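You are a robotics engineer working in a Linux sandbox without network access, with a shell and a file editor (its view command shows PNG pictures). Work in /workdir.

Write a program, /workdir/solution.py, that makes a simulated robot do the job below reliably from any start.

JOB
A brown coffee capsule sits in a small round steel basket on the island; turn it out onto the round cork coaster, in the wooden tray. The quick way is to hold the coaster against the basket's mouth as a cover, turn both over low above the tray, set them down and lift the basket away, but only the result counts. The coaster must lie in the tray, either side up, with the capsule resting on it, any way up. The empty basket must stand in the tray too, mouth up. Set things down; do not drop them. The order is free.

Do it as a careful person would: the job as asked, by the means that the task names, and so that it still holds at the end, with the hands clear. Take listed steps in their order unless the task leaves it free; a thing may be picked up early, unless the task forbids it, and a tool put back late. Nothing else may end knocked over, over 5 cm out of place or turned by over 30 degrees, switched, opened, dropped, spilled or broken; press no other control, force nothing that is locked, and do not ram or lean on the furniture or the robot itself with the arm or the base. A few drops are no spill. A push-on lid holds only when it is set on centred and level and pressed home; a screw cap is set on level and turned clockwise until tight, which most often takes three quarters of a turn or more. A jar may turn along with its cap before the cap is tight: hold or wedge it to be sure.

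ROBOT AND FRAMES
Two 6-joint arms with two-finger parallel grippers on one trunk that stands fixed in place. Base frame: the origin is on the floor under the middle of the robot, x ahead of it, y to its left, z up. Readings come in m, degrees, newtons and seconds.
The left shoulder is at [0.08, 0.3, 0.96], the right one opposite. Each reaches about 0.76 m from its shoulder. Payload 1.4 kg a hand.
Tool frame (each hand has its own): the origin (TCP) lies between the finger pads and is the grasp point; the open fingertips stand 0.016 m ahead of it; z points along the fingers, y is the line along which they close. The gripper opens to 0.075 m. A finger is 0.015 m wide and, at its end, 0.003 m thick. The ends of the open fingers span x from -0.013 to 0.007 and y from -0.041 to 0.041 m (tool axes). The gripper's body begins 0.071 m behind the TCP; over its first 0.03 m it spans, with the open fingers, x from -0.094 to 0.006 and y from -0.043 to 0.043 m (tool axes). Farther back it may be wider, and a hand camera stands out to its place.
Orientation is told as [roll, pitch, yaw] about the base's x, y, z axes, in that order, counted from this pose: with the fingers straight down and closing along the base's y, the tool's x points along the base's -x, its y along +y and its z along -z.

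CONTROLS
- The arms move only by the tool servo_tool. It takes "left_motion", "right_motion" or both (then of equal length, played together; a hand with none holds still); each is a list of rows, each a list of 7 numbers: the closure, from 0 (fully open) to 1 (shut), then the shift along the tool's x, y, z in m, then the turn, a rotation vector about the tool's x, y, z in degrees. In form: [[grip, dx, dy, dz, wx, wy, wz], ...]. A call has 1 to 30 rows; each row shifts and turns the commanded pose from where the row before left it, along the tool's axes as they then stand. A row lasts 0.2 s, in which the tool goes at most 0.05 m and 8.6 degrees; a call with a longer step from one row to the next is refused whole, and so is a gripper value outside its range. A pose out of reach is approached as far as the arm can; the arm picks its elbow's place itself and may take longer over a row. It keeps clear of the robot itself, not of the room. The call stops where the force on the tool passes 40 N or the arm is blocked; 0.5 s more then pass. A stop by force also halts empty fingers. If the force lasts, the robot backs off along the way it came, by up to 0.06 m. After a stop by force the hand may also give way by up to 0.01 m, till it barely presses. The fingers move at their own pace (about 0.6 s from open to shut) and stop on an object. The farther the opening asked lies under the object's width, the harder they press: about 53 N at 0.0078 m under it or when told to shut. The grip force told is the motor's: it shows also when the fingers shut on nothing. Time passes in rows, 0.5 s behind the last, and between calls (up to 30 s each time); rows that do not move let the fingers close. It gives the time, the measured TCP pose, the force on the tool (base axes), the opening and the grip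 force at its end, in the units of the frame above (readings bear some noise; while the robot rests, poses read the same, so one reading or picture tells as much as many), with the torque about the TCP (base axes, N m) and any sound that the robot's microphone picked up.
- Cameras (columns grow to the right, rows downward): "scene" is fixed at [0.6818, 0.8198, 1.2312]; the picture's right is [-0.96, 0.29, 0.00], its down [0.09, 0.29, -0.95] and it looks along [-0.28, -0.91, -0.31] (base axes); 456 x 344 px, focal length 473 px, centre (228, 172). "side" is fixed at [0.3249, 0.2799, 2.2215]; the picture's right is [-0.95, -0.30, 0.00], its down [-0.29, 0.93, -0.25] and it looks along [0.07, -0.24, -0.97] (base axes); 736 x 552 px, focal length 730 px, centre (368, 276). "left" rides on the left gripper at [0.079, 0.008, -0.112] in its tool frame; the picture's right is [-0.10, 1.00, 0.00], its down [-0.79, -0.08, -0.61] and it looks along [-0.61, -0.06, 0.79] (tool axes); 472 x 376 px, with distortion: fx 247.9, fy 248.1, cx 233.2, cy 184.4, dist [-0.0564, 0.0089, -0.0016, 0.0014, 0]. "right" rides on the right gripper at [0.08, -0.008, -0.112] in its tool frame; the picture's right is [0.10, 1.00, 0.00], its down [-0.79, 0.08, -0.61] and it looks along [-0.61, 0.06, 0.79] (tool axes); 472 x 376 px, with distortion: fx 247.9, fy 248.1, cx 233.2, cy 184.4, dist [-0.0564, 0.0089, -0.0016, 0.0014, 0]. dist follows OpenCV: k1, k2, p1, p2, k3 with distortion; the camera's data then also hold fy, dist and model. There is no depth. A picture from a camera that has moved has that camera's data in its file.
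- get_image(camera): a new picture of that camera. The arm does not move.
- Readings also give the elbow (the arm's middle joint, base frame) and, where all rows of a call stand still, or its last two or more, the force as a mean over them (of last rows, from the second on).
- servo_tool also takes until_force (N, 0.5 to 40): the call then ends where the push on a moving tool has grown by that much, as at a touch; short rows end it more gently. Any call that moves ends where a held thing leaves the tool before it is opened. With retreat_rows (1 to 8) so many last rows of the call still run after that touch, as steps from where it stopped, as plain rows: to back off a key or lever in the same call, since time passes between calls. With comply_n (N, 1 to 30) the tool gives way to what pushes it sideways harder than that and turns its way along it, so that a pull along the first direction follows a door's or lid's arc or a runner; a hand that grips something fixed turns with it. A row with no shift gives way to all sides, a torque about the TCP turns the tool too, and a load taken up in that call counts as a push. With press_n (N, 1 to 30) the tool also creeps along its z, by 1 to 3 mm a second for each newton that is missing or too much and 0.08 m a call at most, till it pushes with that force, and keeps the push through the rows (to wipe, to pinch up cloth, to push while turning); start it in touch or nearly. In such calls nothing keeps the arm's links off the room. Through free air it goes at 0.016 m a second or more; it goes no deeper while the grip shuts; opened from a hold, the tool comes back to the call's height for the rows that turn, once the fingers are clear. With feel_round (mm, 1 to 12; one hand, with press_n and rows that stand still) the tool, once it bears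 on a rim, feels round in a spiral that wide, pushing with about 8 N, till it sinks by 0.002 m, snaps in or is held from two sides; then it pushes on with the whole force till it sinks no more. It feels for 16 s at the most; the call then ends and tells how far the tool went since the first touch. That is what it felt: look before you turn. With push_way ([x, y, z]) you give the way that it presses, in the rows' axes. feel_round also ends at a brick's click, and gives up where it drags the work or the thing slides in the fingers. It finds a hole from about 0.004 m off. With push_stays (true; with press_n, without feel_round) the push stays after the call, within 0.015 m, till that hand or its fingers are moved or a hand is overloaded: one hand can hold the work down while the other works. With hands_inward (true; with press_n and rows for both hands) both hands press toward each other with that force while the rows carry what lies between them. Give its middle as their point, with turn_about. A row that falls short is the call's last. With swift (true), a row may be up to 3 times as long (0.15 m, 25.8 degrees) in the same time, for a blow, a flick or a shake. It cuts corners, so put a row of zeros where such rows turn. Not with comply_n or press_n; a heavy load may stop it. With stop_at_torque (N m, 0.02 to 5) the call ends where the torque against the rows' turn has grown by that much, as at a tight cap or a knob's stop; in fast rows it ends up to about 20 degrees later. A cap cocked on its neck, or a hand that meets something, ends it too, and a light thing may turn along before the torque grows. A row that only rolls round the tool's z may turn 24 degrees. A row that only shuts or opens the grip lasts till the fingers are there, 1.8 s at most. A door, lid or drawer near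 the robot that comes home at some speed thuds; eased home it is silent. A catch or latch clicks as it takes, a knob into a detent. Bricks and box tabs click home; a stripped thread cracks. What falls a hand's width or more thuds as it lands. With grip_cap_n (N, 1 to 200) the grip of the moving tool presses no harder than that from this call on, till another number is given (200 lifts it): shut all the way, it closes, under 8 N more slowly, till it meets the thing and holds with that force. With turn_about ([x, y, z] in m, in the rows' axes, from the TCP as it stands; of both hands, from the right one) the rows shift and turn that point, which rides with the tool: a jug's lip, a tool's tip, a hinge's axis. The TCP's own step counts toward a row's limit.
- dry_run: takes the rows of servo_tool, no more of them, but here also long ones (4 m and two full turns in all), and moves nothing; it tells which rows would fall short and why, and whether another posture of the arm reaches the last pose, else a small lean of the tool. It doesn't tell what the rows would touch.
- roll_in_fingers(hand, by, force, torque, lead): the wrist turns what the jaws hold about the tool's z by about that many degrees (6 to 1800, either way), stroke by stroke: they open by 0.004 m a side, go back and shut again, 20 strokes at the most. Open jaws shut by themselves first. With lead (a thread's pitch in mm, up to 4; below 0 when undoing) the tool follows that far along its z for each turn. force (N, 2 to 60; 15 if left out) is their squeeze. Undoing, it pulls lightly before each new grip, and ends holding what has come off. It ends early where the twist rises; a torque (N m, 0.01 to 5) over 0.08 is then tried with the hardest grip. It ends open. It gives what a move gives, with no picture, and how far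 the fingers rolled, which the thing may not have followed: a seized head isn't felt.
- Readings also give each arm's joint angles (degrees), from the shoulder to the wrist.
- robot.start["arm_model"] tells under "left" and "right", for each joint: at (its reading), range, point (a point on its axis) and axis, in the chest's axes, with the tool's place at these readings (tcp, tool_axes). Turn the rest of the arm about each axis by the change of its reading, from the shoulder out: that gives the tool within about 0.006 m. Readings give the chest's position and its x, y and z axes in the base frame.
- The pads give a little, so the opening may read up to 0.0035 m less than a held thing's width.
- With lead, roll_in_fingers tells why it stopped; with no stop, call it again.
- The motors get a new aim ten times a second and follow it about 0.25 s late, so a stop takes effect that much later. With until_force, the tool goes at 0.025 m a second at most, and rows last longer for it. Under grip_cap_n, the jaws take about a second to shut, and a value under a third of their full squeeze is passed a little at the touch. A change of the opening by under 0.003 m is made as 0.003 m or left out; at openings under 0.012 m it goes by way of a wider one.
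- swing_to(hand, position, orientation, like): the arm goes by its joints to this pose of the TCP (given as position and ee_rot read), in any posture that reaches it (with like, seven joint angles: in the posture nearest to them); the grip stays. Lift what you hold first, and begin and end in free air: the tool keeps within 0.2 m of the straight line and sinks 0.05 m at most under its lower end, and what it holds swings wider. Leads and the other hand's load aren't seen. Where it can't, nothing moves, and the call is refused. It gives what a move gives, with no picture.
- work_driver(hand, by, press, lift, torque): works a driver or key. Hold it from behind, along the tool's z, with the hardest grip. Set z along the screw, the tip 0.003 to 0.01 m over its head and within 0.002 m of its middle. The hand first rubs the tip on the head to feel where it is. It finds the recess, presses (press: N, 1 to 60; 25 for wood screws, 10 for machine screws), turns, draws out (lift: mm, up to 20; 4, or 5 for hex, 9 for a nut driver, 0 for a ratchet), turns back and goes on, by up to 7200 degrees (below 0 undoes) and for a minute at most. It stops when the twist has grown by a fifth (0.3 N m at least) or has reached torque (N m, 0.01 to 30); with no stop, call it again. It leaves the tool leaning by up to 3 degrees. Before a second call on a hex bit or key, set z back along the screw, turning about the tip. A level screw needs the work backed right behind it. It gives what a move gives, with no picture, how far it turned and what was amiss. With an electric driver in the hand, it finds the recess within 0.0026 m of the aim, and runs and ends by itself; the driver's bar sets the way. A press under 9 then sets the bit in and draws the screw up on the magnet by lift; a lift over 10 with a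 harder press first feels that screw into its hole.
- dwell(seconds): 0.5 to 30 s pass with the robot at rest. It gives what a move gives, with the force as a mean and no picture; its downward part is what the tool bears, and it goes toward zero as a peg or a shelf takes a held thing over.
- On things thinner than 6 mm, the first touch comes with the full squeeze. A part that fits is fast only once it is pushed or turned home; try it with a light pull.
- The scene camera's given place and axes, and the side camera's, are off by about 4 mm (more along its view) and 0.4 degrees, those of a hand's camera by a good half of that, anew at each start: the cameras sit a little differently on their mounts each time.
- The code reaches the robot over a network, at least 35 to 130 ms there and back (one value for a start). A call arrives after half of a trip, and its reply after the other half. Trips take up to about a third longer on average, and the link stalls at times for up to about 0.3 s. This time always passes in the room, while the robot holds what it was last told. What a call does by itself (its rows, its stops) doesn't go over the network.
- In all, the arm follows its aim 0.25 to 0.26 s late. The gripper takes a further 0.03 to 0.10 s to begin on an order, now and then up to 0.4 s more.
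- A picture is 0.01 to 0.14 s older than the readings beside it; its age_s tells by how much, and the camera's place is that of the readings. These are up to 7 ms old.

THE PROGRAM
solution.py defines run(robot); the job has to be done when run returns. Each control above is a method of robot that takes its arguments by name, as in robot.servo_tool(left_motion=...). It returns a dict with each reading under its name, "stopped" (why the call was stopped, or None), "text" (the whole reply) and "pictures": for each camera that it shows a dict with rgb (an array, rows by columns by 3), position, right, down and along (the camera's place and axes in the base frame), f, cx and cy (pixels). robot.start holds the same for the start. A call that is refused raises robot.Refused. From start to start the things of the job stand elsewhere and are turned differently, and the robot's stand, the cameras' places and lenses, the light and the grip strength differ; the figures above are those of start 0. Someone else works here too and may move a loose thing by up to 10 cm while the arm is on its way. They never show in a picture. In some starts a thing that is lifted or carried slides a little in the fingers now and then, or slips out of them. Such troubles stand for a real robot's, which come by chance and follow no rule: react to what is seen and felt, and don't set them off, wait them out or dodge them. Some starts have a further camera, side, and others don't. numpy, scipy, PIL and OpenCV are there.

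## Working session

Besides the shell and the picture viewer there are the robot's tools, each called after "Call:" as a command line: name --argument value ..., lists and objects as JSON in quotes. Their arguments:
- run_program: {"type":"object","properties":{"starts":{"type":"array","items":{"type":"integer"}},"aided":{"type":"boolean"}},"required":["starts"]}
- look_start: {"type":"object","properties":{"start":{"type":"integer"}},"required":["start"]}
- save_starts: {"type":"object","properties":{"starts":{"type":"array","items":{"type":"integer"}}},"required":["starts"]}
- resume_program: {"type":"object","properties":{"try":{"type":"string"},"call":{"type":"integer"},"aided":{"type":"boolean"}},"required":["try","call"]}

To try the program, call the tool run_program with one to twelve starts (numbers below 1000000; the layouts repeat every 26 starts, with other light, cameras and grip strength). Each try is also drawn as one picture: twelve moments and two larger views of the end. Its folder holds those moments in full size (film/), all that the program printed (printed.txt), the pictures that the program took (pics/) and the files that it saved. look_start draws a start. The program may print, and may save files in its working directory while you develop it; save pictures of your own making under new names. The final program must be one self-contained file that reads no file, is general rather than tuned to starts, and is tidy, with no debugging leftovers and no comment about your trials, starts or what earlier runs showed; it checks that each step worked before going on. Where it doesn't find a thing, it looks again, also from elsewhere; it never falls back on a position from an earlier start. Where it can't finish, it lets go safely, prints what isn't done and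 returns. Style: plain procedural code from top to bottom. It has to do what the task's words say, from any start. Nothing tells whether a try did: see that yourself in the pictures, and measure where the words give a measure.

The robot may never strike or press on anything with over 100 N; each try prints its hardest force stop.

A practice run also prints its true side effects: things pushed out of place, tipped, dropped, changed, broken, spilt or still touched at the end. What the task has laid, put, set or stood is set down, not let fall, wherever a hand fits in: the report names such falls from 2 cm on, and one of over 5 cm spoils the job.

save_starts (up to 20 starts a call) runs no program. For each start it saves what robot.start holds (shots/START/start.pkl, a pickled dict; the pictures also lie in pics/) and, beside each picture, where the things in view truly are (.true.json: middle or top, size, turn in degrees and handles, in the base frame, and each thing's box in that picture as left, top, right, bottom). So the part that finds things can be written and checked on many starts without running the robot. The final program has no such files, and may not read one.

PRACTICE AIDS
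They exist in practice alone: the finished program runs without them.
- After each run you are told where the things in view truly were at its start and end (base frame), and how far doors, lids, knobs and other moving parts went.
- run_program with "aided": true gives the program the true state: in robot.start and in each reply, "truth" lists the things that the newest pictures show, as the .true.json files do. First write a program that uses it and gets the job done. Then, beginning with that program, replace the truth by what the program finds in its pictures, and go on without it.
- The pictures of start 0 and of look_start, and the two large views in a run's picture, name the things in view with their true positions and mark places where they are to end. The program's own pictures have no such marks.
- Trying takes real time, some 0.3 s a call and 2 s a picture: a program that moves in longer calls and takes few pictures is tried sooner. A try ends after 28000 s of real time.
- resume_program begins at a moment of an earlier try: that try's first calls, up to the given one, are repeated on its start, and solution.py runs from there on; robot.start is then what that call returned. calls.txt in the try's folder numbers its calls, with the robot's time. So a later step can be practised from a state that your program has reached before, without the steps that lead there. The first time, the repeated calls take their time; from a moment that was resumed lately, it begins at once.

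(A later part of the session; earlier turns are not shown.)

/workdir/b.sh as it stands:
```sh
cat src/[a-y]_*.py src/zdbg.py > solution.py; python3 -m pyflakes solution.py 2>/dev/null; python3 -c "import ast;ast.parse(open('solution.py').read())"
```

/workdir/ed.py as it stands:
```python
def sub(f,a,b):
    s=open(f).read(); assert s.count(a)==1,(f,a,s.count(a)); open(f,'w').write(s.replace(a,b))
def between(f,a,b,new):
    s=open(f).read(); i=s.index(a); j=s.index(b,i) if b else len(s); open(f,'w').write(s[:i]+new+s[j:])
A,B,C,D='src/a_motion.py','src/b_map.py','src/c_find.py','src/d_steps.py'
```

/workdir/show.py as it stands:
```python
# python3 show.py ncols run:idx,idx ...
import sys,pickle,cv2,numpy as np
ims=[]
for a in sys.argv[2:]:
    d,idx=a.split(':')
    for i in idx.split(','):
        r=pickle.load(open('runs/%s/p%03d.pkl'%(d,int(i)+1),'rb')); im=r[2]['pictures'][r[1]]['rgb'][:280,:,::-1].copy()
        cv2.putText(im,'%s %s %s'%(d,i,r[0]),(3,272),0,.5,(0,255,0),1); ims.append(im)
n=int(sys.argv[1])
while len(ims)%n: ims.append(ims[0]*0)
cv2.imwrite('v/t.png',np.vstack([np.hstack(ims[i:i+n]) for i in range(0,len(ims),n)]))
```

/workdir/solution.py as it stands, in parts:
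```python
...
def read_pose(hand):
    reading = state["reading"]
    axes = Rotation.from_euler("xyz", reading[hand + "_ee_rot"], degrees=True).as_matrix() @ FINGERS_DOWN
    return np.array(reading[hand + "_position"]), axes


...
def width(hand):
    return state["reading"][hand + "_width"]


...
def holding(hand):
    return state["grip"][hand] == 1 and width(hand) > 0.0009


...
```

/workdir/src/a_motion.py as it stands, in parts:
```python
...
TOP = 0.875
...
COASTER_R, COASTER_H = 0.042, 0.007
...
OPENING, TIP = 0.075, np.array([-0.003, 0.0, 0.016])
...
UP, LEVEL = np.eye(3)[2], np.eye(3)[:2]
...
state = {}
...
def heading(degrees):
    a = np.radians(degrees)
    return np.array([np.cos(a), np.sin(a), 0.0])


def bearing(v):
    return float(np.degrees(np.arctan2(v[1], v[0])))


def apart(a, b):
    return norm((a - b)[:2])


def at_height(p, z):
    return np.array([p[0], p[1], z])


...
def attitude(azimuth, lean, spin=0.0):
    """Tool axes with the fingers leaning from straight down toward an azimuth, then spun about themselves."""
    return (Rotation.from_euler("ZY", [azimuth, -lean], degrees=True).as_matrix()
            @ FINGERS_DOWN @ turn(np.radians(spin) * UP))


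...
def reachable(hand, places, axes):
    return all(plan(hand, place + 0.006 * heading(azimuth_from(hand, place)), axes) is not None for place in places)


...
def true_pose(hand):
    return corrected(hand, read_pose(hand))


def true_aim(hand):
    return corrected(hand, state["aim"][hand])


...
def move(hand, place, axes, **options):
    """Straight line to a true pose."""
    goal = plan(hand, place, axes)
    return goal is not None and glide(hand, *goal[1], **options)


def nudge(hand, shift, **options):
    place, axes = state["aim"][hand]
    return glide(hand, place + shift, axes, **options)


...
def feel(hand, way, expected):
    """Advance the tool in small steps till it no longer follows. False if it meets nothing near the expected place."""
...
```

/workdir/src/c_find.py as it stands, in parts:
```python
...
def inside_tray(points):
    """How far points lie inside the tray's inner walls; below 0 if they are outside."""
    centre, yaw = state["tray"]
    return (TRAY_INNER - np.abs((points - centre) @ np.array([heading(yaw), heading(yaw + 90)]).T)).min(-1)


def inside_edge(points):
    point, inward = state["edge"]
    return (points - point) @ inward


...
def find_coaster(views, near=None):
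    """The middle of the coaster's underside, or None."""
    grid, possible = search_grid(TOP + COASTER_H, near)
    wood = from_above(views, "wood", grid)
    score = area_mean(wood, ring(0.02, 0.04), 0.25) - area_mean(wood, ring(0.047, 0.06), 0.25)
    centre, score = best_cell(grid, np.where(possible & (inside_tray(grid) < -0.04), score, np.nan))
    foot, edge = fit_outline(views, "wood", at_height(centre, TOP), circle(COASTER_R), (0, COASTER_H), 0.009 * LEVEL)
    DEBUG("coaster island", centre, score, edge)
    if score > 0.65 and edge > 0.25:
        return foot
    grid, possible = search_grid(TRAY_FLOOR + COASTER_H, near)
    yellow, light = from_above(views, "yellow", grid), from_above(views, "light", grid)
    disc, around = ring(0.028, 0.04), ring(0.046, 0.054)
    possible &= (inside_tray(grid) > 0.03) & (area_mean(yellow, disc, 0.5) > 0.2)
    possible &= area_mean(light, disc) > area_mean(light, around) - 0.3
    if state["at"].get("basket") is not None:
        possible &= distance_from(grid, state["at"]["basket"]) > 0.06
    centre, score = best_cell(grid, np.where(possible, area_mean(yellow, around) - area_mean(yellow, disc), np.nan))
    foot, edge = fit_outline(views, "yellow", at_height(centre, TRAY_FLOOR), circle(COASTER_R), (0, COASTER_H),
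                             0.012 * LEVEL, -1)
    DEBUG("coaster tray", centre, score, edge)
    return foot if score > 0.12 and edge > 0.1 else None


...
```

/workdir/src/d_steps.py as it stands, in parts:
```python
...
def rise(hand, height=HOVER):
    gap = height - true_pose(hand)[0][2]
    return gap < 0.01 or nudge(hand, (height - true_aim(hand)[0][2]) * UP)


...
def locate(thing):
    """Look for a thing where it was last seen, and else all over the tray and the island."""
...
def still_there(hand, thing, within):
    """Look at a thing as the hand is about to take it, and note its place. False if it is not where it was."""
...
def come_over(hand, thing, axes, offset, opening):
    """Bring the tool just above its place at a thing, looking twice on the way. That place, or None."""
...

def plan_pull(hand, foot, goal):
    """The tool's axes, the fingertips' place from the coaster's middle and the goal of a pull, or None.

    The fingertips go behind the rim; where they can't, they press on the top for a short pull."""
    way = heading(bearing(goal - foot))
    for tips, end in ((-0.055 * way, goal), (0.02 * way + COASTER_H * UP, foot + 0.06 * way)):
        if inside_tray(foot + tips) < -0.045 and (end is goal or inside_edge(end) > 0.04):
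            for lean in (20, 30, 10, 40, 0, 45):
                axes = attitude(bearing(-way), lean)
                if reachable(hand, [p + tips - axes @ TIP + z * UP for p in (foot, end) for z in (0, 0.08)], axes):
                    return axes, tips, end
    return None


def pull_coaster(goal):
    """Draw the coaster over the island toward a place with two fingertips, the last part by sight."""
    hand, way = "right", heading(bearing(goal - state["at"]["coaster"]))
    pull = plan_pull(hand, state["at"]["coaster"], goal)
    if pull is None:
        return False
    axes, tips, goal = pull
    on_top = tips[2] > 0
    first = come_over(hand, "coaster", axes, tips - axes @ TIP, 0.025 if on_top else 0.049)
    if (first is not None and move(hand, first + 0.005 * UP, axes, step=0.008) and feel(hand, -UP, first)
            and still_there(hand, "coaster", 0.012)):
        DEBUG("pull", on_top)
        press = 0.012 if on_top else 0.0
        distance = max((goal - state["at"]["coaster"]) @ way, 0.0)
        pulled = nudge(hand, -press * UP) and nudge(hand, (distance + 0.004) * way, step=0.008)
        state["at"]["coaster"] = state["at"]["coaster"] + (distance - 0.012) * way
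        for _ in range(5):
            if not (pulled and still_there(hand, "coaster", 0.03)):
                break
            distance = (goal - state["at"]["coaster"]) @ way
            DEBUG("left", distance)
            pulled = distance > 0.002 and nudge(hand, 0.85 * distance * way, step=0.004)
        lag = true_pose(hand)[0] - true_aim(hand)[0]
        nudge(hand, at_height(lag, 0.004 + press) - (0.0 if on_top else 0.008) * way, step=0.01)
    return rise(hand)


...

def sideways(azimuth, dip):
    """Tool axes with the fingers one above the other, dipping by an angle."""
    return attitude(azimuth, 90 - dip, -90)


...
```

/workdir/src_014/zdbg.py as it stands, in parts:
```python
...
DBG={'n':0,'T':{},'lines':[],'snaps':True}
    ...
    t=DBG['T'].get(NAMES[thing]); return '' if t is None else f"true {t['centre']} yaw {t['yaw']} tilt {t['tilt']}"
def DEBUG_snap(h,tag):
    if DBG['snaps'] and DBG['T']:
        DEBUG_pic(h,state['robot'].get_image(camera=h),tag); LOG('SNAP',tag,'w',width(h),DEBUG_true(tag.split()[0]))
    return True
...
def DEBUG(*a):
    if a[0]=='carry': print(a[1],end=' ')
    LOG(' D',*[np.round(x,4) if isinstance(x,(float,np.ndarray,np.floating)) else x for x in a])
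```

```bash
cd /workdir; python3 - <<'E'
exec(open('ed.py').read())
sub(C,'if score > 0.65 and edge > 0.25:','if score > 0.72 and edge > 0.25:')
between(D,'def plan_pull','def sideways','''def plan_pull(hand, foot, goal):
    """The tool's axes, its offset from the coaster, its opening and the goal of a pull, or None.

    Two fingertips go behind the rim. Shut and turned sideways they reach farther, which does for a short pull."""
    way = heading(bearing(goal - foot))
    for spin, opening, behind, end in ((0, 0.049, 0.055, goal), (-90, 0.0, 0.06, foot + 0.06 * way)):
        for lean in (20, 30, 10, 40, 0, 45):
            axes = attitude(bearing(-way), lean, spin)
            offset = -behind * way - axes @ TIP
            places = [p + offset + z * UP for p, z in ((foot, 0), (foot, 0.035), (end, 0), (end, 0.08))]
            if inside_tray(foot - behind * way) < -0.045 and reachable(hand, places, axes) and DEBUG_force(spin, foot):
                return axes, offset, opening, end
    return None


def pull_coaster(goal):
    """Draw the coaster over the island toward a place with the fingertips, the last part by sight."""
    hand, way = "right", heading(bearing(goal - state["at"]["coaster"]))
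    pull = plan_pull(hand, state["at"]["coaster"], goal)
    if pull is None:
        return False
    axes, offset, opening, goal = pull
    first = come_over(hand, "coaster", axes, offset, opening)
    if (first is not None and move(hand, first + 0.005 * UP, axes, step=0.008) and feel(hand, -UP, first)
            and still_there(hand, "coaster", 0.012)):
        DEBUG("pull", opening == 0)
        distance = max((goal - state["at"]["coaster"]) @ way, 0.0)
        pulled = nudge(hand, (distance + 0.004) * way, step=0.008)
        state["at"]["coaster"] = state["at"]["coaster"] + (distance - 0.012) * way
        for _ in range(5):
            if not (pulled and still_there(hand, "coaster", 0.03)):
                break
            distance = (goal - state["at"]["coaster"]) @ way
            DEBUG("left", distance)
            pulled = distance > 0.002 and opening > 0 and nudge(hand, 0.85 * distance * way, step=0.004)
        lag = true_pose(hand)[0] - true_aim(hand)[0]
        nudge(hand, at_height(lag, 0.004) - 0.008 * way, step=0.01)
    rise(hand)
    return True


def coaster_to_edge():
    """Draw the coaster partly over the island's edge, where the left hand can take it by its faces."""
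    for _ in range(6):
        foot, inward = state["at"]["coaster"], state["edge"][1]
        if foot is None or inside_tray(foot) > 0:
            return False
        if inside_edge(foot) < 0.018:
            return True
        goals, lane = [foot + (0.0135 - inside_edge(foot)) * inward], np.array([foot[0], np.clip(foot[1], -0.215, -0.135), TOP])
        if apart(lane, foot) > 0.03 and inside_edge(foot) > COASTER_R:
            goals.insert(0, lane + (0.06 - inside_edge(lane)) * inward)
        if not any(pull_coaster(goal) for goal in goals):
            return False
        locate("coaster")
    return False


''')
open('src/zdbg.py','a').write('def DEBUG_force(spin,foot): return spin!=0 or foot[0]<0.53\n')
open('off.py','a').write('def DEBUG_force(*a): return True\n')
E
sh b.sh; cat t15.py | head -20
```

```text
# python3 t15.py thing ncols run:idx,idx ... : what a finder finds (green) and the truth (red)
__name__='x'; exec(open('ds.py').read())
th=sys.argv[1]; ims=[]
for a in sys.argv[3:]:
    run,idx=a.split(':'); idx=[int(i) for i in idx.split(',')]
    for d,i,v,t,D in each(run):
        if i not in idx: continue
        state['at']={k:t[k][0]-[0,0,{'basket':.013,'coaster':.003,'capsule':.013}[k]] for k in t if k!=th}
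        f=FINDERS[th]([v]); im=v['rgb'][...,::-1].copy(); r,h={'basket':(.039,.027),'coaster':(.042,.007),'capsule':(.0115,.026)}[th]
        if f is not None: draw(im,v,circ(f,r,f[2]+h))
        if th in t: draw(im,v,circ(t[th][0],r,t[th][0][2]+h/2),(0,0,255))
        im=im[:270]; cv2.putText(im,'%s %d %s'%(d,i,None if f is None else f.round(2)),(3,262),0,.45,(0,255,0),1); ims.append(im)
tile(ims,int(sys.argv[2]),'v/t.png')
```

Call:
run_program --starts '[12,46]' --aided true

```text
start 12: the program ran to its end; ended at 239 s after 210 calls; force stops 0; side effects: none; picture: runs/017_start12/film.png
truly, at the start (base frame, m): cork coaster middle [0.592, -0.217, 0.878], turned 65.0 degrees; wooden tray top [0.51, 0.25, 0.884], turned -90.0 degrees; coffee capsule middle [0.51, -0.07, 0.892], turned -90.0 degrees; moka basket middle [0.51, -0.07, 0.888], turned -90.0 degrees; wooden tray middle [0.51, 0.25, 0.895], turned -90.0 degrees; egg middle [0.733, -0.267, 0.9], turned 167.0 degrees; egg middle [0.745, -0.323, 0.9], turned 157.0 degrees; earthenware dish middle [0.75, -0.29, 0.891], turned 85.0 degrees
truly, at the end (base frame, m): cork coaster middle [0.524, 0.297, 0.887], turned 99.0 degrees; wooden tray top [0.51, 0.25, 0.884], turned -90.0 degrees; coffee capsule middle [0.529, 0.299, 0.904], turned -67.0 degrees; moka basket middle [0.454, 0.158, 0.897], turned -92.0 degrees; wooden tray middle [0.51, 0.25, 0.895], turned -90.0 degrees
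basket coaster capsule

start 46: the program ran to its end; ended at 247 s after 203 calls; force stops 0; side effects: none; picture: runs/017_start46/film.png
truly, at the start (base frame, m): cork coaster middle [0.57, -0.274, 0.878], turned -55.0 degrees; wooden tray top [0.51, 0.2, 0.884], turned -90.0 degrees; coffee capsule middle [0.51, -0.12, 0.892], turned -90.0 degrees; moka basket middle [0.51, -0.12, 0.888], turned -90.0 degrees; wooden tray middle [0.51, 0.2, 0.895], turned -90.0 degrees; egg middle [0.733, -0.317, 0.9], turned 167.0 degrees; egg middle [0.745, -0.373, 0.9], turned 157.0 degrees; earthenware dish middle [0.75, -0.34, 0.891], turned 85.0 degrees
truly, at the end (base frame, m): cork coaster middle [0.526, 0.245, 0.887], turned -21.0 degrees; wooden tray top [0.51, 0.2, 0.884], turned -90.0 degrees; coffee capsule middle [0.533, 0.245, 0.904], turned -72.0 degrees; moka basket middle [0.457, 0.104, 0.897], turned -97.0 degrees; wooden tray middle [0.51, 0.2, 0.895], turned -90.0 degrees
basket coaster capsule
```

```bash
cd /workdir; python3 sm.py '017_*'; for s in 12 46; do grep -m1 -B14 -A16 "D pull True" runs/017_start$s/log.txt | cut -c1-150; done
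```

```text
017_start12 |basket; grip w6.2 d4; |coaster; MOVED coaster [-0.047 -0.076]; pullTOP 19; pull 17 1; pull 17 3 1; sight 0.56; sight 0.69; x12; grip w6.2 d4; |capsule; grip w26.7 d1
017_start46 |basket; grip w5.5 d4; |coaster; pullTOP 22; pull 20 2 -0; pull 19 3 0; sight 0.56; sight 0.81; x11; grip w6.1 d6; |capsule; grip w27.4 d2
     r t=94.9 p=[ 0.5906 -0.3161  0.9314] lag=[0.9 4.1 6.7] w=0.0 gf=45.3 
     r t=95.8 p=[ 0.5881 -0.3169  0.9188] lag=[-0.2  4.1  0.8] w=0.0 gf=45.2 
     r t=97.0 p=[ 0.5872 -0.3157  0.8903] lag=[-1.6  1.5 -4.7] w=0.0 gf=44.9 
     r t=97.7 p=[ 0.5887 -0.3155  0.89  ] lag=[-0.1  1.7 -2. ] w=0.0 gf=45.2 
     r t=98.5 p=[ 0.5888 -0.315   0.8896] lag=[-0.   2.2  0.6] w=0.0 gf=45.4 
     r t=99.2 p=[ 0.5888 -0.3152  0.8895] lag=[-0.   2.   3.5] w=0.0 gf=45.3 
     r t=100.0 p=[ 0.5887 -0.3155  0.8893] lag=[-0.1  1.7  6.3] w=0.0 gf=45.5 
     r t=100.8 p=[ 0.5887 -0.3158  0.8891] lag=[-0.1  1.4  9.1] w=0.0 gf=46.0 
     r t=101.5 p=[ 0.5884 -0.3154  0.8894] lag=[-0.4  1.8  3.3] w=0.0 gf=45.7 
  PIC 24 right 
 D look 198 [ 1.1  0.9 -0.6  0.1  0.   0.1]
 D coaster island [ 0.543  -0.2895  0.882 ] 0.9563 0.3894
 D still coaster [0.0003 0.0005 0.    ]
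FOUND coaster [ 0.5433 -0.2869  0.875 ] true [0.545, -0.293, 0.878] yaw 66.0 tilt 0
 D pull True
     r t=104.0 p=[ 0.5403 -0.29    0.89  ] lag=[ 6.5 -2.5  3.4] w=0.0 gf=45.3 
  PIC 25 right 
 D look 283 [ 1.1 -1.5 -0.7  0.   0.  -0.1]
 D coaster island [ 0.5062 -0.2715  0.882 ] 0.9626 0.4521
 D still coaster [ 0.005  -0.0059  0.    ]
FOUND coaster [ 0.5072 -0.2694  0.875 ] true [0.508, -0.275, 0.879] yaw 68.0 tilt 0
 D left 0.0193
     r t=105.5 p=[ 0.5458 -0.2928  0.8959] lag=[-1.4  3.6  5.5] w=0.0 gf=45.2 
     r t=106.8 p=[ 0.5469 -0.2941  0.9762] lag=[-0.7  2.2  6.2] w=0.0 gf=45.8 
     r t=108.2 p=[ 0.5467 -0.2941  0.9758] lag=[-0.9  2.2  5.7] w=0.075 gf=0.2 
     r t=110.4 p=[ 0.5008 -0.2688  0.9749] lag=[ 0.   1.  -5.2] w=0.075 gf=0.0 
  PIC 26 right 
 D look 569 [ 1.1  1.2 -0.3 -0.  -0.1  0.2]
 D coaster island [ 0.5032 -0.2694  0.882 ] 0.9704 0.6545
FOUND coaster [ 0.5047 -0.2701  0.875 ] true [0.507, -0.274, 0.878] yaw 68.0 tilt 0
     r t=112.4 p=[ 0.491  -0.2616  0.971 ] lag=[-0.8  0.5 -4. ] w=0.075 gf=0.0 
     r t=88.5 p=[ 0.6131 -0.3006  0.9013] lag=[ 0.2 -0.1  7.9] w=0.0 gf=42.4 
     r t=89.3 p=[ 0.613  -0.3012  0.898 ] lag=[ 0.1 -0.7  7.6] w=0.0 gf=42.2 
     r t=90.2 p=[ 0.6126 -0.3013  0.8941] lag=[-0.3 -0.8  6.7] w=0.0 gf=42.3 
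     r t=91.0 p=[ 0.6138 -0.301   0.8933] lag=[ 0.9 -0.5  8.9] w=0.0 gf=42.9 
     r t=91.8 p=[ 0.6137 -0.3011  0.8901] lag=[ 0.9 -0.6  8.7] w=0.0 gf=42.1 
     r t=92.7 p=[ 0.6141 -0.3014  0.8878] lag=[ 1.3 -0.9  9.4] w=0.0 gf=42.5 
     r t=93.5 p=[ 0.614  -0.3013  0.8864] lag=[ 1.2 -0.8 11. ] w=0.0 gf=42.1 
     r t=94.4 p=[ 0.6141 -0.3012  0.8866] lag=[ 1.3 -0.7 14.2] w=0.0 gf=42.3 
     r t=95.2 p=[ 0.6127 -0.3014  0.8873] lag=[-0.1 -0.9  3.7] w=0.0 gf=42.4 
  PIC 21 right 
 D look 205 [ 2.   1.8 -0.7  0.1  0.   0.1]
 D coaster island [ 0.5638 -0.2802  0.882 ] 0.9745 0.664
 D still coaster [0.0001 0.0003 0.    ]
FOUND coaster [ 0.5658 -0.2779  0.875 ] true [0.57, -0.274, 0.878] yaw -55.0 tilt 0
 D pull True
     r t=98.1 p=[ 0.5626 -0.2799  0.8888] lag=[ 8.7 -3.1  5.1] w=0.0 gf=42.5 
  PIC 22 right 
 D look 265 [ 2.5 -1.4 -0.4 -0.   0.1 -0.2]
 D coaster island [ 0.5311 -0.2657  0.882 ] 0.9804 0.6209
 D still coaster [ 0.0083 -0.0048  0.    ]
FOUND coaster [ 0.5294 -0.2644  0.875 ] true [0.534, -0.261, 0.879] yaw -54.0 tilt 0
 D left 0.0215
     r t=99.6 p=[ 0.5703 -0.2868  0.8927] lag=[-0.2 -0.8  4.7] w=0.0 gf=42.4 
     r t=101.2 p=[ 0.5718 -0.2865  0.9621] lag=[ 0.5 -0.7 -8. ] w=0.0 gf=42.6 
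     r t=102.7 p=[ 0.5727 -0.2864  0.9643] lag=[ 1.4 -0.6 -5.8] w=0.0749 gf=0.2 
     r t=105.4 p=[ 0.5243 -0.2657  0.9833] lag=[ 1.  -0.8  3.6] w=0.0749 gf=0.1 
  PIC 23 right 
 D look 577 [ 0.4  2.1  0.3 -0.1 -0.   0. ]
 D coaster island [ 0.5274 -0.2644  0.882 ] 0.9844 0.6995
FOUND coaster [ 0.5289 -0.2631  0.875 ] true [0.533, -0.261, 0.878] yaw -54.0 tilt 0
     r t=107.4 p=[ 0.5159 -0.2587  0.9694] lag=[ 0.9 -1.4 -5.4] w=0.0749 gf=0.1 
```

```bash
cd /workdir; python3 - <<'E'
exec(open('ed.py').read())
sub(D,' and DEBUG_force(spin, foot)','')
sub(D,'foot + 0.06 * way)','foot + 0.08 * way)')
E
grep -n "PIC" runs/017_start46/log.txt | awk '{printf "%s %s %s %s; ", $3,$4,$5,$6}'; python3 show.py 4 017_start46:9,10,11,12,13,14,15,16,17
```

```text
0 start  ; 1 left  ; 2 left  ; 3 left  ; 4 left  ; 5 right  ; 6 right  ; 7 right  ; 8 right  ; 9 right  ; 10 right  ; 11 right  ; 12 right basket around; 13 right basket gripped; 14 right basket lifted; 15 right basket carried; 16 right basket down; 17 left  ; 18 right  ; 19 right  ; 20 right  ; 21 right  ; 22 right  ; 23 right  ; 24 right  ; 25 right  ; 26 right  ; 27 right  ; 28 right  ; 29 right  ; 30 right  ; 31 right  ; 32 right  ; 33 right  ; 34 right  ; 35 right  ; 36 right  ; 37 right  ; 38 left  ; 39 left  ; 40 left coaster around; 41 left coaster gripped; 42 left coaster inboard; 43 left coaster carried; 44 left coaster laid; 45 left coaster down; 46 left  ; 47 left  ; 48 left  ; 49 left  ; 50 left capsule around; 51 left capsule gripped; 52 left capsule lifted; 53 left capsule carried; 54 left  ; 55 left capsule down; 56 left  ; 57 left  ; 58 left  ; 59 left  ; 
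```

View /workdir/v/t.png

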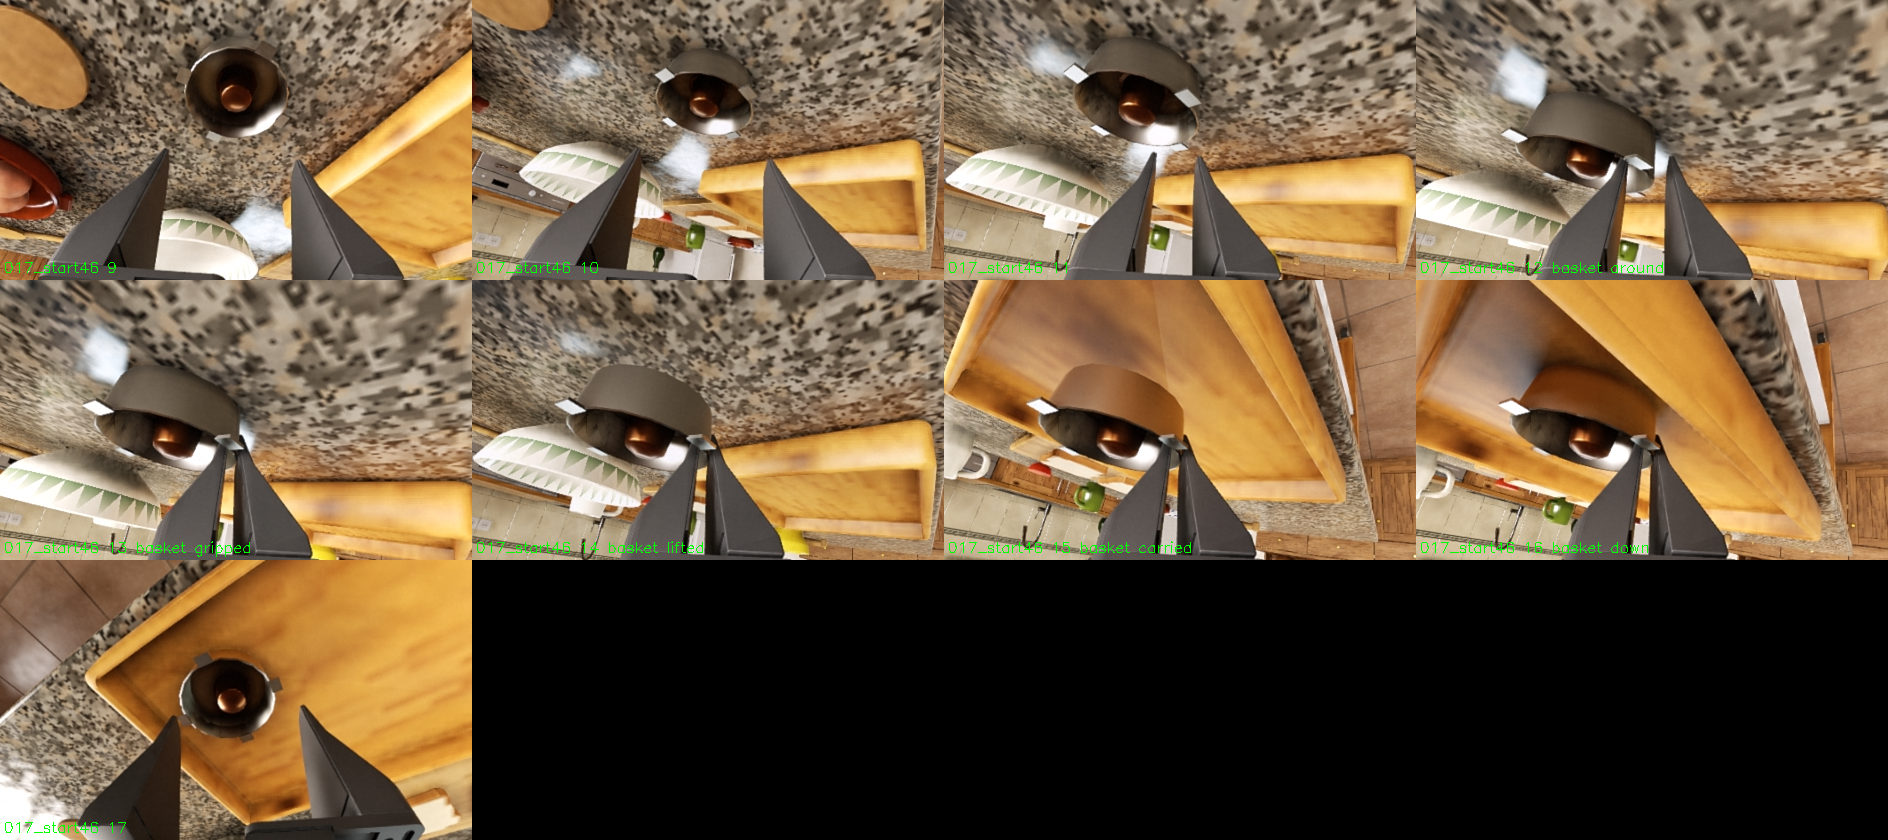

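```bash
cd /workdir; sed -i '/DEBUG_force/d' src/zdbg.py; python3 - <<'E'
exec(open('ed.py').read())
sub('src/zdbg.py',"def DEBUG_snap(h,tag):\n","def DEBUG_snap(h,tag):\n    DBG['last']=tag\n")
E
cat > fault.py <<'E'
import random,os
_r=random.Random(os.urandom(8))
FAULTS={'basket':_r.choice([('basket gripped',_r.uniform(.5,1)),('basket lifted',_r.uniform(.1,1))]),
        'coaster':_r.choice([('coaster gripped',_r.uniform(.4,1)),('coaster inboard',_r.uniform(0,1))]),
        'capsule':_r.choice([('capsule gripped',_r.uniform(.5,1)),('capsule lifted',_r.uniform(.1,1))])}
_play=play
def play(hand,poses,grips=None,**o):
    tag=DBG.get('last') or 'x'; f=FAULTS.get(tag.split()[0])
    if f and f[0]==tag and holding(hand) and len(poses)>4:
        k=max(1,int(len(poses)*f[1])); _play(hand,poses[:k]); del FAULTS[tag.split()[0]]
        _play(hand,[poses[k-1]]*3,[1-(width(hand)+(.07 if tag[1]=='o' else .016))/.08]*3)
        if tag[1]=='o': nudge(hand,-.02*read_pose(hand)[1][:,2])
        _play(hand,[state['aim'][hand]]*5,[1]*5)
        print('[drop %s %.2f]'%f,end=' '); DEBUG_snap(hand,tag.split()[0]+' dropped')
        state['aim'][hand]=read_pose(hand); return False
    return _play(hand,poses,grips,**o)
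E
sh b.sh; cat fault.py >> solution.py
```

```text
(no output)
```

Call:
run_program --starts '[1,3,6,8,10,13,15,25]' --aided true

```text
start 1: the program ran to its end; ended at 314 s after 270 calls; force stops 0; side effects: none; picture: runs/018_start1/film.png
truly, at the start (base frame, m): cork coaster middle [0.466, -0.143, 0.878], turned 127.0 degrees; wooden tray top [0.475, 0.305, 0.884], turned -85.0 degrees; coffee capsule middle [0.51, -0.02, 0.892], turned -90.0 degrees; moka basket middle [0.51, -0.02, 0.888], turned -90.0 degrees; wooden tray middle [0.475, 0.305, 0.895], turned -85.0 degrees; egg middle [0.733, -0.217, 0.9], turned 167.0 degrees; earthenware dish middle [0.75, -0.24, 0.891], turned 85.0 degrees
truly, at the end (base frame, m): cork coaster middle [0.496, 0.351, 0.887], turned 171.0 degrees; wooden tray top [0.475, 0.305, 0.884], turned -85.0 degrees; coffee capsule middle [0.5, 0.348, 0.904], turned -49.0 degrees; moka basket middle [0.439, 0.207, 0.897], turned -41.0 degrees; wooden tray middle [0.475, 0.305, 0.895], turned -85.0 degrees
basket [drop basket lifted 0.77] basket coaster [drop coaster gripped 0.87] coaster capsule [drop capsule gripped 0.97] capsule

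start 3: the program ran to its end; ended at 272 s after 205 calls; force stops 0; side effects: coaster was dropped, not set down; cork coaster was let fall 6 cm into its place; picture: runs/018_start3/film.png
truly, at the start (base frame, m): cork coaster middle [0.438, -0.258, 0.878], turned -38.0 degrees; wooden tray top [0.51, 0.25, 0.884], turned -90.0 degrees; coffee capsule middle [0.51, -0.07, 0.892], turned -90.0 degrees; moka basket middle [0.51, -0.07, 0.888], turned -90.0 degrees; wooden tray middle [0.51, 0.25, 0.895], turned -90.0 degrees; egg middle [0.733, -0.267, 0.9], turned 167.0 degrees; egg middle [0.745, -0.323, 0.9], turned 157.0 degrees; earthenware dish middle [0.75, -0.29, 0.891], turned 85.0 degrees
truly, at the end (base frame, m): cork coaster middle [0.513, 0.185, 0.905], turned -12.0 degrees; wooden tray top [0.51, 0.25, 0.884], turned -90.0 degrees; coffee capsule middle [0.452, 0.155, 0.902], turned -162.0 degrees; moka basket middle [0.453, 0.16, 0.897], turned -82.0 degrees; wooden tray middle [0.51, 0.25, 0.895], turned -90.0 degrees
basket [drop basket lifted 0.23] basket coaster [drop coaster inboard 0.78] Not done: the coaster was not seen to lie in the tray.
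Not done: the capsule was not seen to rest on the coaster.

start 6: the program ran to its end; ended at 238 s after 207 calls; force stops 0; side effects: none; picture: runs/018_start6/film.png
truly, at the start (base frame, m): cork coaster middle [0.485, -0.188, 0.878], turned -58.0 degrees; wooden tray top [0.429, 0.196, 0.884], turned 79.0 degrees; coffee capsule middle [0.46, -0.07, 0.892], turned -90.0 degrees; moka basket middle [0.46, -0.07, 0.888], turned -90.0 degrees; wooden tray middle [0.429, 0.196, 0.895], turned 79.0 degrees; egg middle [0.695, -0.323, 0.9], turned 157.0 degrees; egg middle [0.683, -0.267, 0.9], turned 167.0 degrees; earthenware dish middle [0.7, -0.29, 0.891], turned 85.0 degrees
truly, at the end (base frame, m): cork coaster middle [0.418, 0.179, 0.887], turned -35.0 degrees; wooden tray top [0.429, 0.196, 0.884], turned 78.0 degrees; coffee capsule middle [0.425, 0.168, 0.904], turned -79.0 degrees; moka basket middle [0.337, 0.103, 0.897], turned -82.0 degrees; wooden tray middle [0.429, 0.196, 0.895], turned 78.0 degrees
basket [drop basket gripped 0.65] basket coaster [drop coaster inboard 0.85] capsule [drop capsule lifted 0.16] capsule

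start 8: the program ran to its end; ended at 135 s after 91 calls; force stops 0; side effects: brewer basket tipped; picture: runs/018_start8/film.png
truly, at the start (base frame, m): cork coaster middle [0.515, -0.183, 0.878], turned 5.0 degrees; wooden tray top [0.526, 0.31, 0.884], turned -100.0 degrees; coffee capsule middle [0.56, -0.02, 0.892], turned -90.0 degrees; moka basket middle [0.56, -0.02, 0.888], turned -90.0 degrees; wooden tray middle [0.526, 0.31, 0.895], turned -100.0 degrees
truly, at the end (base frame, m): 
basket [drop basket lifted 0.67] Not done: the basket was not seen to stand in the tray.
Not done: the coaster was not seen to lie in the tray.
Not done: the capsule was not seen to rest on the coaster.

start 10: the program ran to its end; ended at 436 s after 378 calls; force stops 0; side effects: none; picture: runs/018_start10/film.png
truly, at the start (base frame, m): cork coaster middle [0.425, -0.244, 0.878], turned -22.0 degrees; wooden tray top [0.488, 0.229, 0.884], turned -98.0 degrees; coffee capsule middle [0.51, -0.07, 0.892], turned -90.0 degrees; moka basket middle [0.51, -0.07, 0.888], turned -90.0 degrees; wooden tray middle [0.488, 0.229, 0.895], turned -98.0 degrees; egg middle [0.733, -0.267, 0.9], turned 167.0 degrees; egg middle [0.745, -0.323, 0.9], turned 157.0 degrees; earthenware dish middle [0.75, -0.29, 0.891], turned 85.0 degrees
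truly, at the end (base frame, m): cork coaster middle [0.496, 0.276, 0.887], turned 6.0 degrees; wooden tray top [0.488, 0.229, 0.884], turned -98.0 degrees; coffee capsule middle [0.413, 0.146, 0.901], turned -38.0 degrees; moka basket middle [0.402, 0.136, 0.897], turned -56.0 degrees; wooden tray middle [0.488, 0.229, 0.895], turned -98.0 degrees
basket [drop basket lifted 0.77] basket coaster [drop coaster inboard 0.15] coaster capsule capsule capsule capsule capsule capsule [drop capsule lifted 0.11] capsule capsule capsule capsule Not done: the capsule was not seen to rest on the coaster.

start 13: the program ran to its end; ended at 339 s after 306 calls; force stops 0; side effects: none; picture: runs/018_start13/film.png
truly, at the start (base frame, m): cork coaster middle [0.505, -0.284, 0.878], turned -115.0 degrees; wooden tray top [0.46, 0.2, 0.884], turned -90.0 degrees; coffee capsule middle [0.46, -0.12, 0.892], turned -90.0 degrees; moka basket middle [0.46, -0.12, 0.888], turned -90.0 degrees; wooden tray middle [0.46, 0.2, 0.895], turned -90.0 degrees; egg middle [0.683, -0.317, 0.9], turned 167.0 degrees; egg middle [0.695, -0.373, 0.9], turned 157.0 degrees; earthenware dish middle [0.7, -0.34, 0.891], turned 85.0 degrees; teaspoon middle [0.68, -0.5, 0.877], turned -21.0 degrees; egg middle [0.732, -0.325, 0.901], turned -50.0 degrees
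truly, at the end (base frame, m): cork coaster middle [0.484, 0.244, 0.887], turned -95.0 degrees; wooden tray top [0.46, 0.2, 0.884], turned -90.0 degrees; coffee capsule middle [0.49, 0.238, 0.904], turned -156.0 degrees; moka basket middle [0.41, 0.098, 0.897], turned -108.0 degrees; wooden tray middle [0.46, 0.2, 0.895], turned -90.0 degrees
basket [drop basket gripped 0.69] basket coaster [drop coaster gripped 0.51] coaster capsule [drop capsule gripped 0.68] capsule

start 15: the program ran to its end; ended at 324 s after 281 calls; force stops 0; side effects: none; picture: runs/018_start15/film.png
truly, at the start (base frame, m): cork coaster middle [0.392, -0.191, 0.878], turned 46.0 degrees; wooden tray top [0.425, 0.26, 0.884], turned -89.0 degrees; coffee capsule middle [0.46, -0.02, 0.892], turned -90.0 degrees; moka basket middle [0.46, -0.02, 0.888], turned -90.0 degrees; wooden tray middle [0.425, 0.26, 0.895], turned -89.0 degrees; teaspoon middle [0.68, -0.4, 0.877], turned -21.0 degrees; egg middle [0.695, -0.273, 0.9], turned 157.0 degrees; egg middle [0.683, -0.217, 0.9], turned 167.0 degrees; earthenware dish middle [0.7, -0.24, 0.891], turned 85.0 degrees
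truly, at the end (base frame, m): cork coaster middle [0.448, 0.303, 0.887], turned 92.0 degrees; wooden tray top [0.425, 0.26, 0.884], turned -89.0 degrees; coffee capsule middle [0.455, 0.303, 0.904], turned 0.0 degrees; moka basket middle [0.377, 0.17, 0.897], turned -68.0 degrees; wooden tray middle [0.425, 0.26, 0.895], turned -89.0 degrees
basket [drop basket gripped 0.85] basket coaster [drop coaster inboard 0.11] coaster capsule [drop capsule gripped 0.61] capsule

start 25: the program ran to its end; ended at 365 s after 325 calls; force stops 0; side effects: none; picture: runs/018_start25/film.png
truly, at the start (base frame, m): cork coaster middle [0.43, -0.274, 0.878], turned -78.0 degrees; wooden tray top [0.51, 0.2, 0.884], turned -90.0 degrees; coffee capsule middle [0.51, -0.12, 0.892], turned -90.0 degrees; moka basket middle [0.51, -0.12, 0.888], turned -90.0 degrees; wooden tray middle [0.51, 0.2, 0.895], turned -90.0 degrees
truly, at the end (base frame, m): cork coaster middle [0.518, 0.245, 0.887], turned -46.0 degrees; wooden tray top [0.51, 0.2, 0.884], turned -90.0 degrees; coffee capsule middle [0.515, 0.244, 0.905], turned -101.0 degrees; moka basket middle [0.465, 0.104, 0.897], turned -87.0 degrees
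basket [drop basket gripped 0.70] basket coaster [drop coaster gripped 0.66] coaster capsule t=291 stopped in row 3 (left hand): the held thing left the tool; the commanded pose is now the  []
t=292 stopped in row 1 (left hand): the held thing left the tool; the commanded pose is now the  []
capsule [drop capsule lifted 0.98] capsule
```

```bash
cd /workdir; sed -n '/D carry capsule/,$p' runs/018_start10/log.txt | grep -v -e ' -9.0' -e 'basket fits' | cut -c1-170 | head -75
```

```text
 D carry capsule
     l t=257.9 p=[0.4162 0.1645 0.9821] lag=[-2.6  2.1 -2. ] w=0.0747 gf=0.1 
  PIC 62 left 
 D look 303 [ 1.5  1.  -0.7  0.  -0.1  0.2]
 D basket tray [0.4263 0.1491 0.911 ] 0.5998
 D capsule basket [0.4177 0.1655 0.914 ] 0.2858
 D still capsule [0.001  0.0008 0.    ]
FOUND capsule [0.4193 0.1639 0.888 ] true [0.424, 0.153, 0.901] yaw -88.0 tilt 0
     l t=259.5 p=[0.4149 0.1677 0.9429] lag=[-2.5 -0.3 -2.1] w=0.0398 gf=0.0 
  PIC 63 left 
 D look 0 [ 1.5  1.  -0.7  0.  -0.1  0.2]
 D basket tray [0.4273 0.1499 0.911 ] 0.587
 D capsule basket [0.4203 0.1685 0.914 ] 0.3176
 D still capsule [-0.0002  0.0019  0.    ]
FOUND capsule [0.4191 0.1657 0.888 ] true [0.424, 0.153, 0.901] yaw -88.0 tilt 0
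     l t=260.9 p=[0.4152 0.1701 0.9429] lag=[-3.8  0.4 -4.1] w=0.0398 gf=0.0 
     l t=261.7 p=[0.4164 0.1701 0.9459] lag=[-4.2  0.8 -3. ] w=0.0398 gf=0.1 
     l t=263.3 p=[0.4159 0.1702 0.9226] lag=[-1.4  0.3 10.7] w=0.0398 gf=0.0 
     l t=264.3 p=[0.4161 0.1704 0.9216] lag=[-2.2  0.9 17.9] w=0.0398 gf=0.0 
     l t=265.1 p=[0.4168 0.1709 0.9214] lag=[-2.3  1.9 21. ] w=0.0398 gf=0.1 
     l t=265.9 p=[0.4169 0.1707 0.9215] lag=[-2.5  2.6 21.1] w=0.0398 gf=0.1 
  PIC 64 left capsule down
SNAP capsule down w 0.0398 true [0.424, 0.154, 0.902] yaw -88.0 tilt 4
     l t=267.0 p=[0.4175 0.1708 0.921 ] lag=[-1.9  2.7 20.6] w=0.0437 gf=0.1 
     l t=268.4 p=[0.4172 0.1703 0.9726] lag=[-2.8  2.5  2.5] w=0.0437 gf=0.1 
     l t=269.4 p=[0.4163 0.1703 0.9727] lag=[-3.7  2.5  2.6] w=0.0747 gf=0.0 
     l t=271.3 p=[0.4225 0.1624 0.9836] lag=[-4.2 -0.6  4.2] w=0.0747 gf=0.1 
  PIC 65 left 
 D look 560 [ 1.3  0.4  0.4 -0.1  0.1 -0.1]
 D basket tray [0.4251 0.1497 0.911 ] 0.6027
 D capsule basket [0.4176 0.1645 0.914 ] 0.3835
FOUND capsule [0.4195 0.1632 0.888 ] true [0.425, 0.154, 0.901] yaw -92.0 tilt 0
 D carry capsule
     l t=273.8 p=[0.4188 0.1637 0.9819] lag=[-1.   1.3 -2.2] w=0.0747 gf=0.0 
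  PIC 66 left 
 D look 346 [ 1.5  1.3 -0.8  0.  -0.1  0.2]
 D basket tray [0.4255 0.1512 0.911 ] 0.6144
 D capsule basket [0.4197 0.1669 0.914 ] 0.2918
 D still capsule [0.0017 0.0015 0.    ]
FOUND capsule [0.4211 0.1646 0.888 ] true [0.425, 0.154, 0.901] yaw -92.0 tilt 0
     l t=275.2 p=[0.4173 0.1686 0.9437] lag=[-2.1 -0.3 -1.3] w=0.0398 gf=0.0 
  PIC 67 left 
 D look 0 [ 1.5  1.3 -0.8  0.  -0.1  0.2]
 D basket tray [0.4291 0.1506 0.911 ] 0.5998
 D capsule basket [0.4204 0.1683 0.914 ] 0.3339
 D still capsule [0.0002 0.0018 0.    ]
FOUND capsule [0.4213 0.1664 0.888 ] true [0.425, 0.154, 0.901] yaw -92.0 tilt 0
     l t=276.4 p=[0.4177 0.1713 0.9438] lag=[-3.5  0.8 -2.6] w=0.0398 gf=0.0 
     l t=277.2 p=[0.418  0.1704 0.9449] lag=[-4.6  0.6 -2.7] w=0.0398 gf=0.1 
     l t=278.8 p=[0.4183 0.1708 0.9226] lag=[-1.5  0.2 10.7] w=0.0398 gf=0.1 
     l t=279.8 p=[0.4196 0.1736 0.9214] lag=[-1.1  3.1 17.7] w=0.0398 gf=0.1 
     l t=280.7 p=[0.4205 0.1748 0.9199] lag=[-0.2  6.7 19.5] w=0.0398 gf=0.2 
     l t=281.5 p=[0.4204 0.1741 0.9196] lag=[ 0.5  9.4 19.2] w=0.0398 gf=0.1 
  PIC 68 left capsule down
SNAP capsule down w 0.0398 true [0.428, 0.159, 0.907] yaw -92.0 tilt 19
     l t=282.6 p=[0.4221 0.1726 0.9191] lag=[ 2.2  7.9 18.8] w=0.0439 gf=0.1 
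     l t=284.0 p=[0.4178 0.1677 0.9714] lag=[-2.8  3.3  1.4] w=0.0439 gf=0.1 
     l t=285.0 p=[0.4181 0.1674 0.9717] lag=[-2.5  3.   1.7] w=0.075 gf=0.0 
     l t=287.0 p=[0.4247 0.1628 0.982 ] lag=[-4.2 -0.9  2.6] w=0.075 gf=0.2 
  PIC 69 left 
 D look 543 [ 1.4  0.3  0.5 -0.1  0.  -0.1]
 D basket tray [0.4253 0.1484 0.911 ] 0.5945
 D capsule basket [0.4197 0.1641 0.914 ] 0.4034
FOUND capsule [0.422  0.1629 0.888 ] true [0.428, 0.153, 0.901] yaw -90.0 tilt 0
 D carry capsule
     l t=290.0 p=[0.4205 0.1648 0.9829] lag=[-1.7  2.6 -1.3] w=0.075 gf=0.0 
  PIC 70 left 
 D look 419 [ 1.1  1.4 -0.6 -0.  -0.1  0.2]
 D basket tray [0.428  0.1489 0.911 ] 0.6171
 D capsule basket [0.422  0.1663 0.914 ] 0.3131
 D still capsule [0.0022 0.0014 0.    ]
FOUND capsule [0.4242 0.1643 0.888 ] true [0.428, 0.153, 0.901] yaw -90.0 tilt 0
     l t=291.6 p=[0.4207 0.1677 0.9443] lag=[-2.5 -1.2 -0.8] w=0.0398 gf=0.1 
  PIC 71 left 
 D look 14 [ 0.   0.4 -0.8 -0.  -0.1 -0. ]
```

```bash
cd /workdir; sed -n '/D carry capsule/,$p' runs/018_start25/log.txt | grep -v -e ' -9.0' -e 'basket fits' | cut -c1-170 | head -45
```

```text
 D carry capsule
     l t=278.7 p=[0.4598 0.1111 0.9887] lag=[-3.8 -0.3  4.5] w=0.0748 gf=0.1 
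  PIC 64 left 
 D look 423 [-0.5 -0.4 -0.2  0.   0.1  0. ]
 D basket tray [0.463  0.1004 0.911 ] 0.4887
 D capsule basket [0.469  0.1087 0.914 ] 0.3162
 D still capsule [ 0.0009 -0.0036  0.    ]
FOUND capsule [0.47   0.1107 0.888 ] true [0.471, 0.116, 0.901] yaw -67.0 tilt 103
     l t=280.4 p=[0.4629 0.1088 0.9439] lag=[-2.5  0.6 -1. ] w=0.0403 gf=0.0 
  PIC 65 left 
 D look 161 [-0.4  1.  -0.6  0.1  0.1  0.2]
 D basket tray [0.462  0.1007 0.911 ] 0.4688
 D capsule basket [0.463  0.1109 0.914 ] 0.3542
 D still capsule [-0.0012 -0.0005  0.    ]
FOUND capsule [0.4688 0.1102 0.888 ] true [0.471, 0.116, 0.901] yaw -67.0 tilt 103
     l t=281.8 p=[0.4624 0.1097 0.9432] lag=[-4.1  2.1 -2.5] w=0.0403 gf=0.1 
     l t=282.6 p=[0.4643 0.1081 0.9488] lag=[-3.6  2.2  1.7] w=0.0403 gf=0.0 
     l t=283.8 p=[0.4644 0.108  0.9473] lag=[-3.5  2.4  3.3] w=0.0403 gf=0.1 
     l t=285.3 p=[0.4601 0.1084 0.9102] lag=[-4.2  0.6 -1.8] w=0.0403 gf=0.0 
     l t=286.1 p=[0.462  0.108  0.9128] lag=[-5.6  0.9 -0.6] w=0.0403 gf=0.0 
     l t=286.9 p=[0.4646 0.1077 0.9157] lag=[-4.8  0.8  3. ] w=0.0403 gf=0.0 
     l t=287.7 p=[0.4647 0.1066 0.9157] lag=[-4.3 -0.3  6. ] w=0.0403 gf=0.0 
  PIC 66 left capsule around
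SNAP capsule around w 0.0403 true [0.472, 0.109, 0.902] yaw -79.0 tilt 103
     l t=289.0 p=[0.4645 0.1067 0.9158] lag=[-4.5 -0.2  6.1] w=0.0341 gf=4.8 
  PIC 67 left capsule gripped
SNAP capsule gripped w 0.0341 true [0.472, 0.109, 0.901] yaw -78.0 tilt 104
     l t=290.8 p=[0.4622 0.1073 0.9301] lag=[ -2.2   0.5 -22.8] w=0.0176 gf=0.6 stopped in row 3 (left hand): the held thing left the tool; the commanded pose is now the 
     l t=291.7 p=[0.4639 0.1065 0.9324] lag=[ 1.7 -0.8  5.3] w=0.0011 gf=8.4 stopped in row 1 (left hand): the held thing left the tool; the commanded pose is now the mea
  PIC 68 left capsule down
SNAP capsule down w 0.0011 true [0.469, 0.102, 0.901] yaw -137.0 tilt 103
     l t=292.8 p=[0.464  0.1066 0.9329] lag=[0.1 0.1 0.5] w=0.0442 gf=0.1 
     l t=293.8 p=[0.4622 0.1073 0.9742] lag=[-2.   0.9  4.2] w=0.0442 gf=0.0 
     l t=295.6 p=[0.4624 0.1081 0.9746] lag=[-1.8  1.7  4.6] w=0.075 gf=0.0 
     l t=297.9 p=[0.4566 0.111  0.9744] lag=[-0.   1.1 -5.8] w=0.075 gf=0.1 
  PIC 69 left 
 D look 510 [-0.1  2.4 -0.9  0.3  0.   0.3]
 D basket tray [0.4662 0.1033 0.911 ] 0.5436
 D capsule basket [0.459 0.104 0.914] 0.2112
 D capsule [0.4622 0.1033 0.903 ] 0.3309
FOUND capsule [0.4619 0.0955 0.884 ] true [0.462, 0.097, 0.902] yaw -138.0 tilt 103
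 D carry capsule
     l t=299.5 p=[0.4557 0.1006 0.9804] lag=[-0.7  2.3  0.2] w=0.075 gf=0.0 
  PIC 70 left 
 D look 537 [-0.1  2.5 -0.6  0.2  0.   0.3]
```

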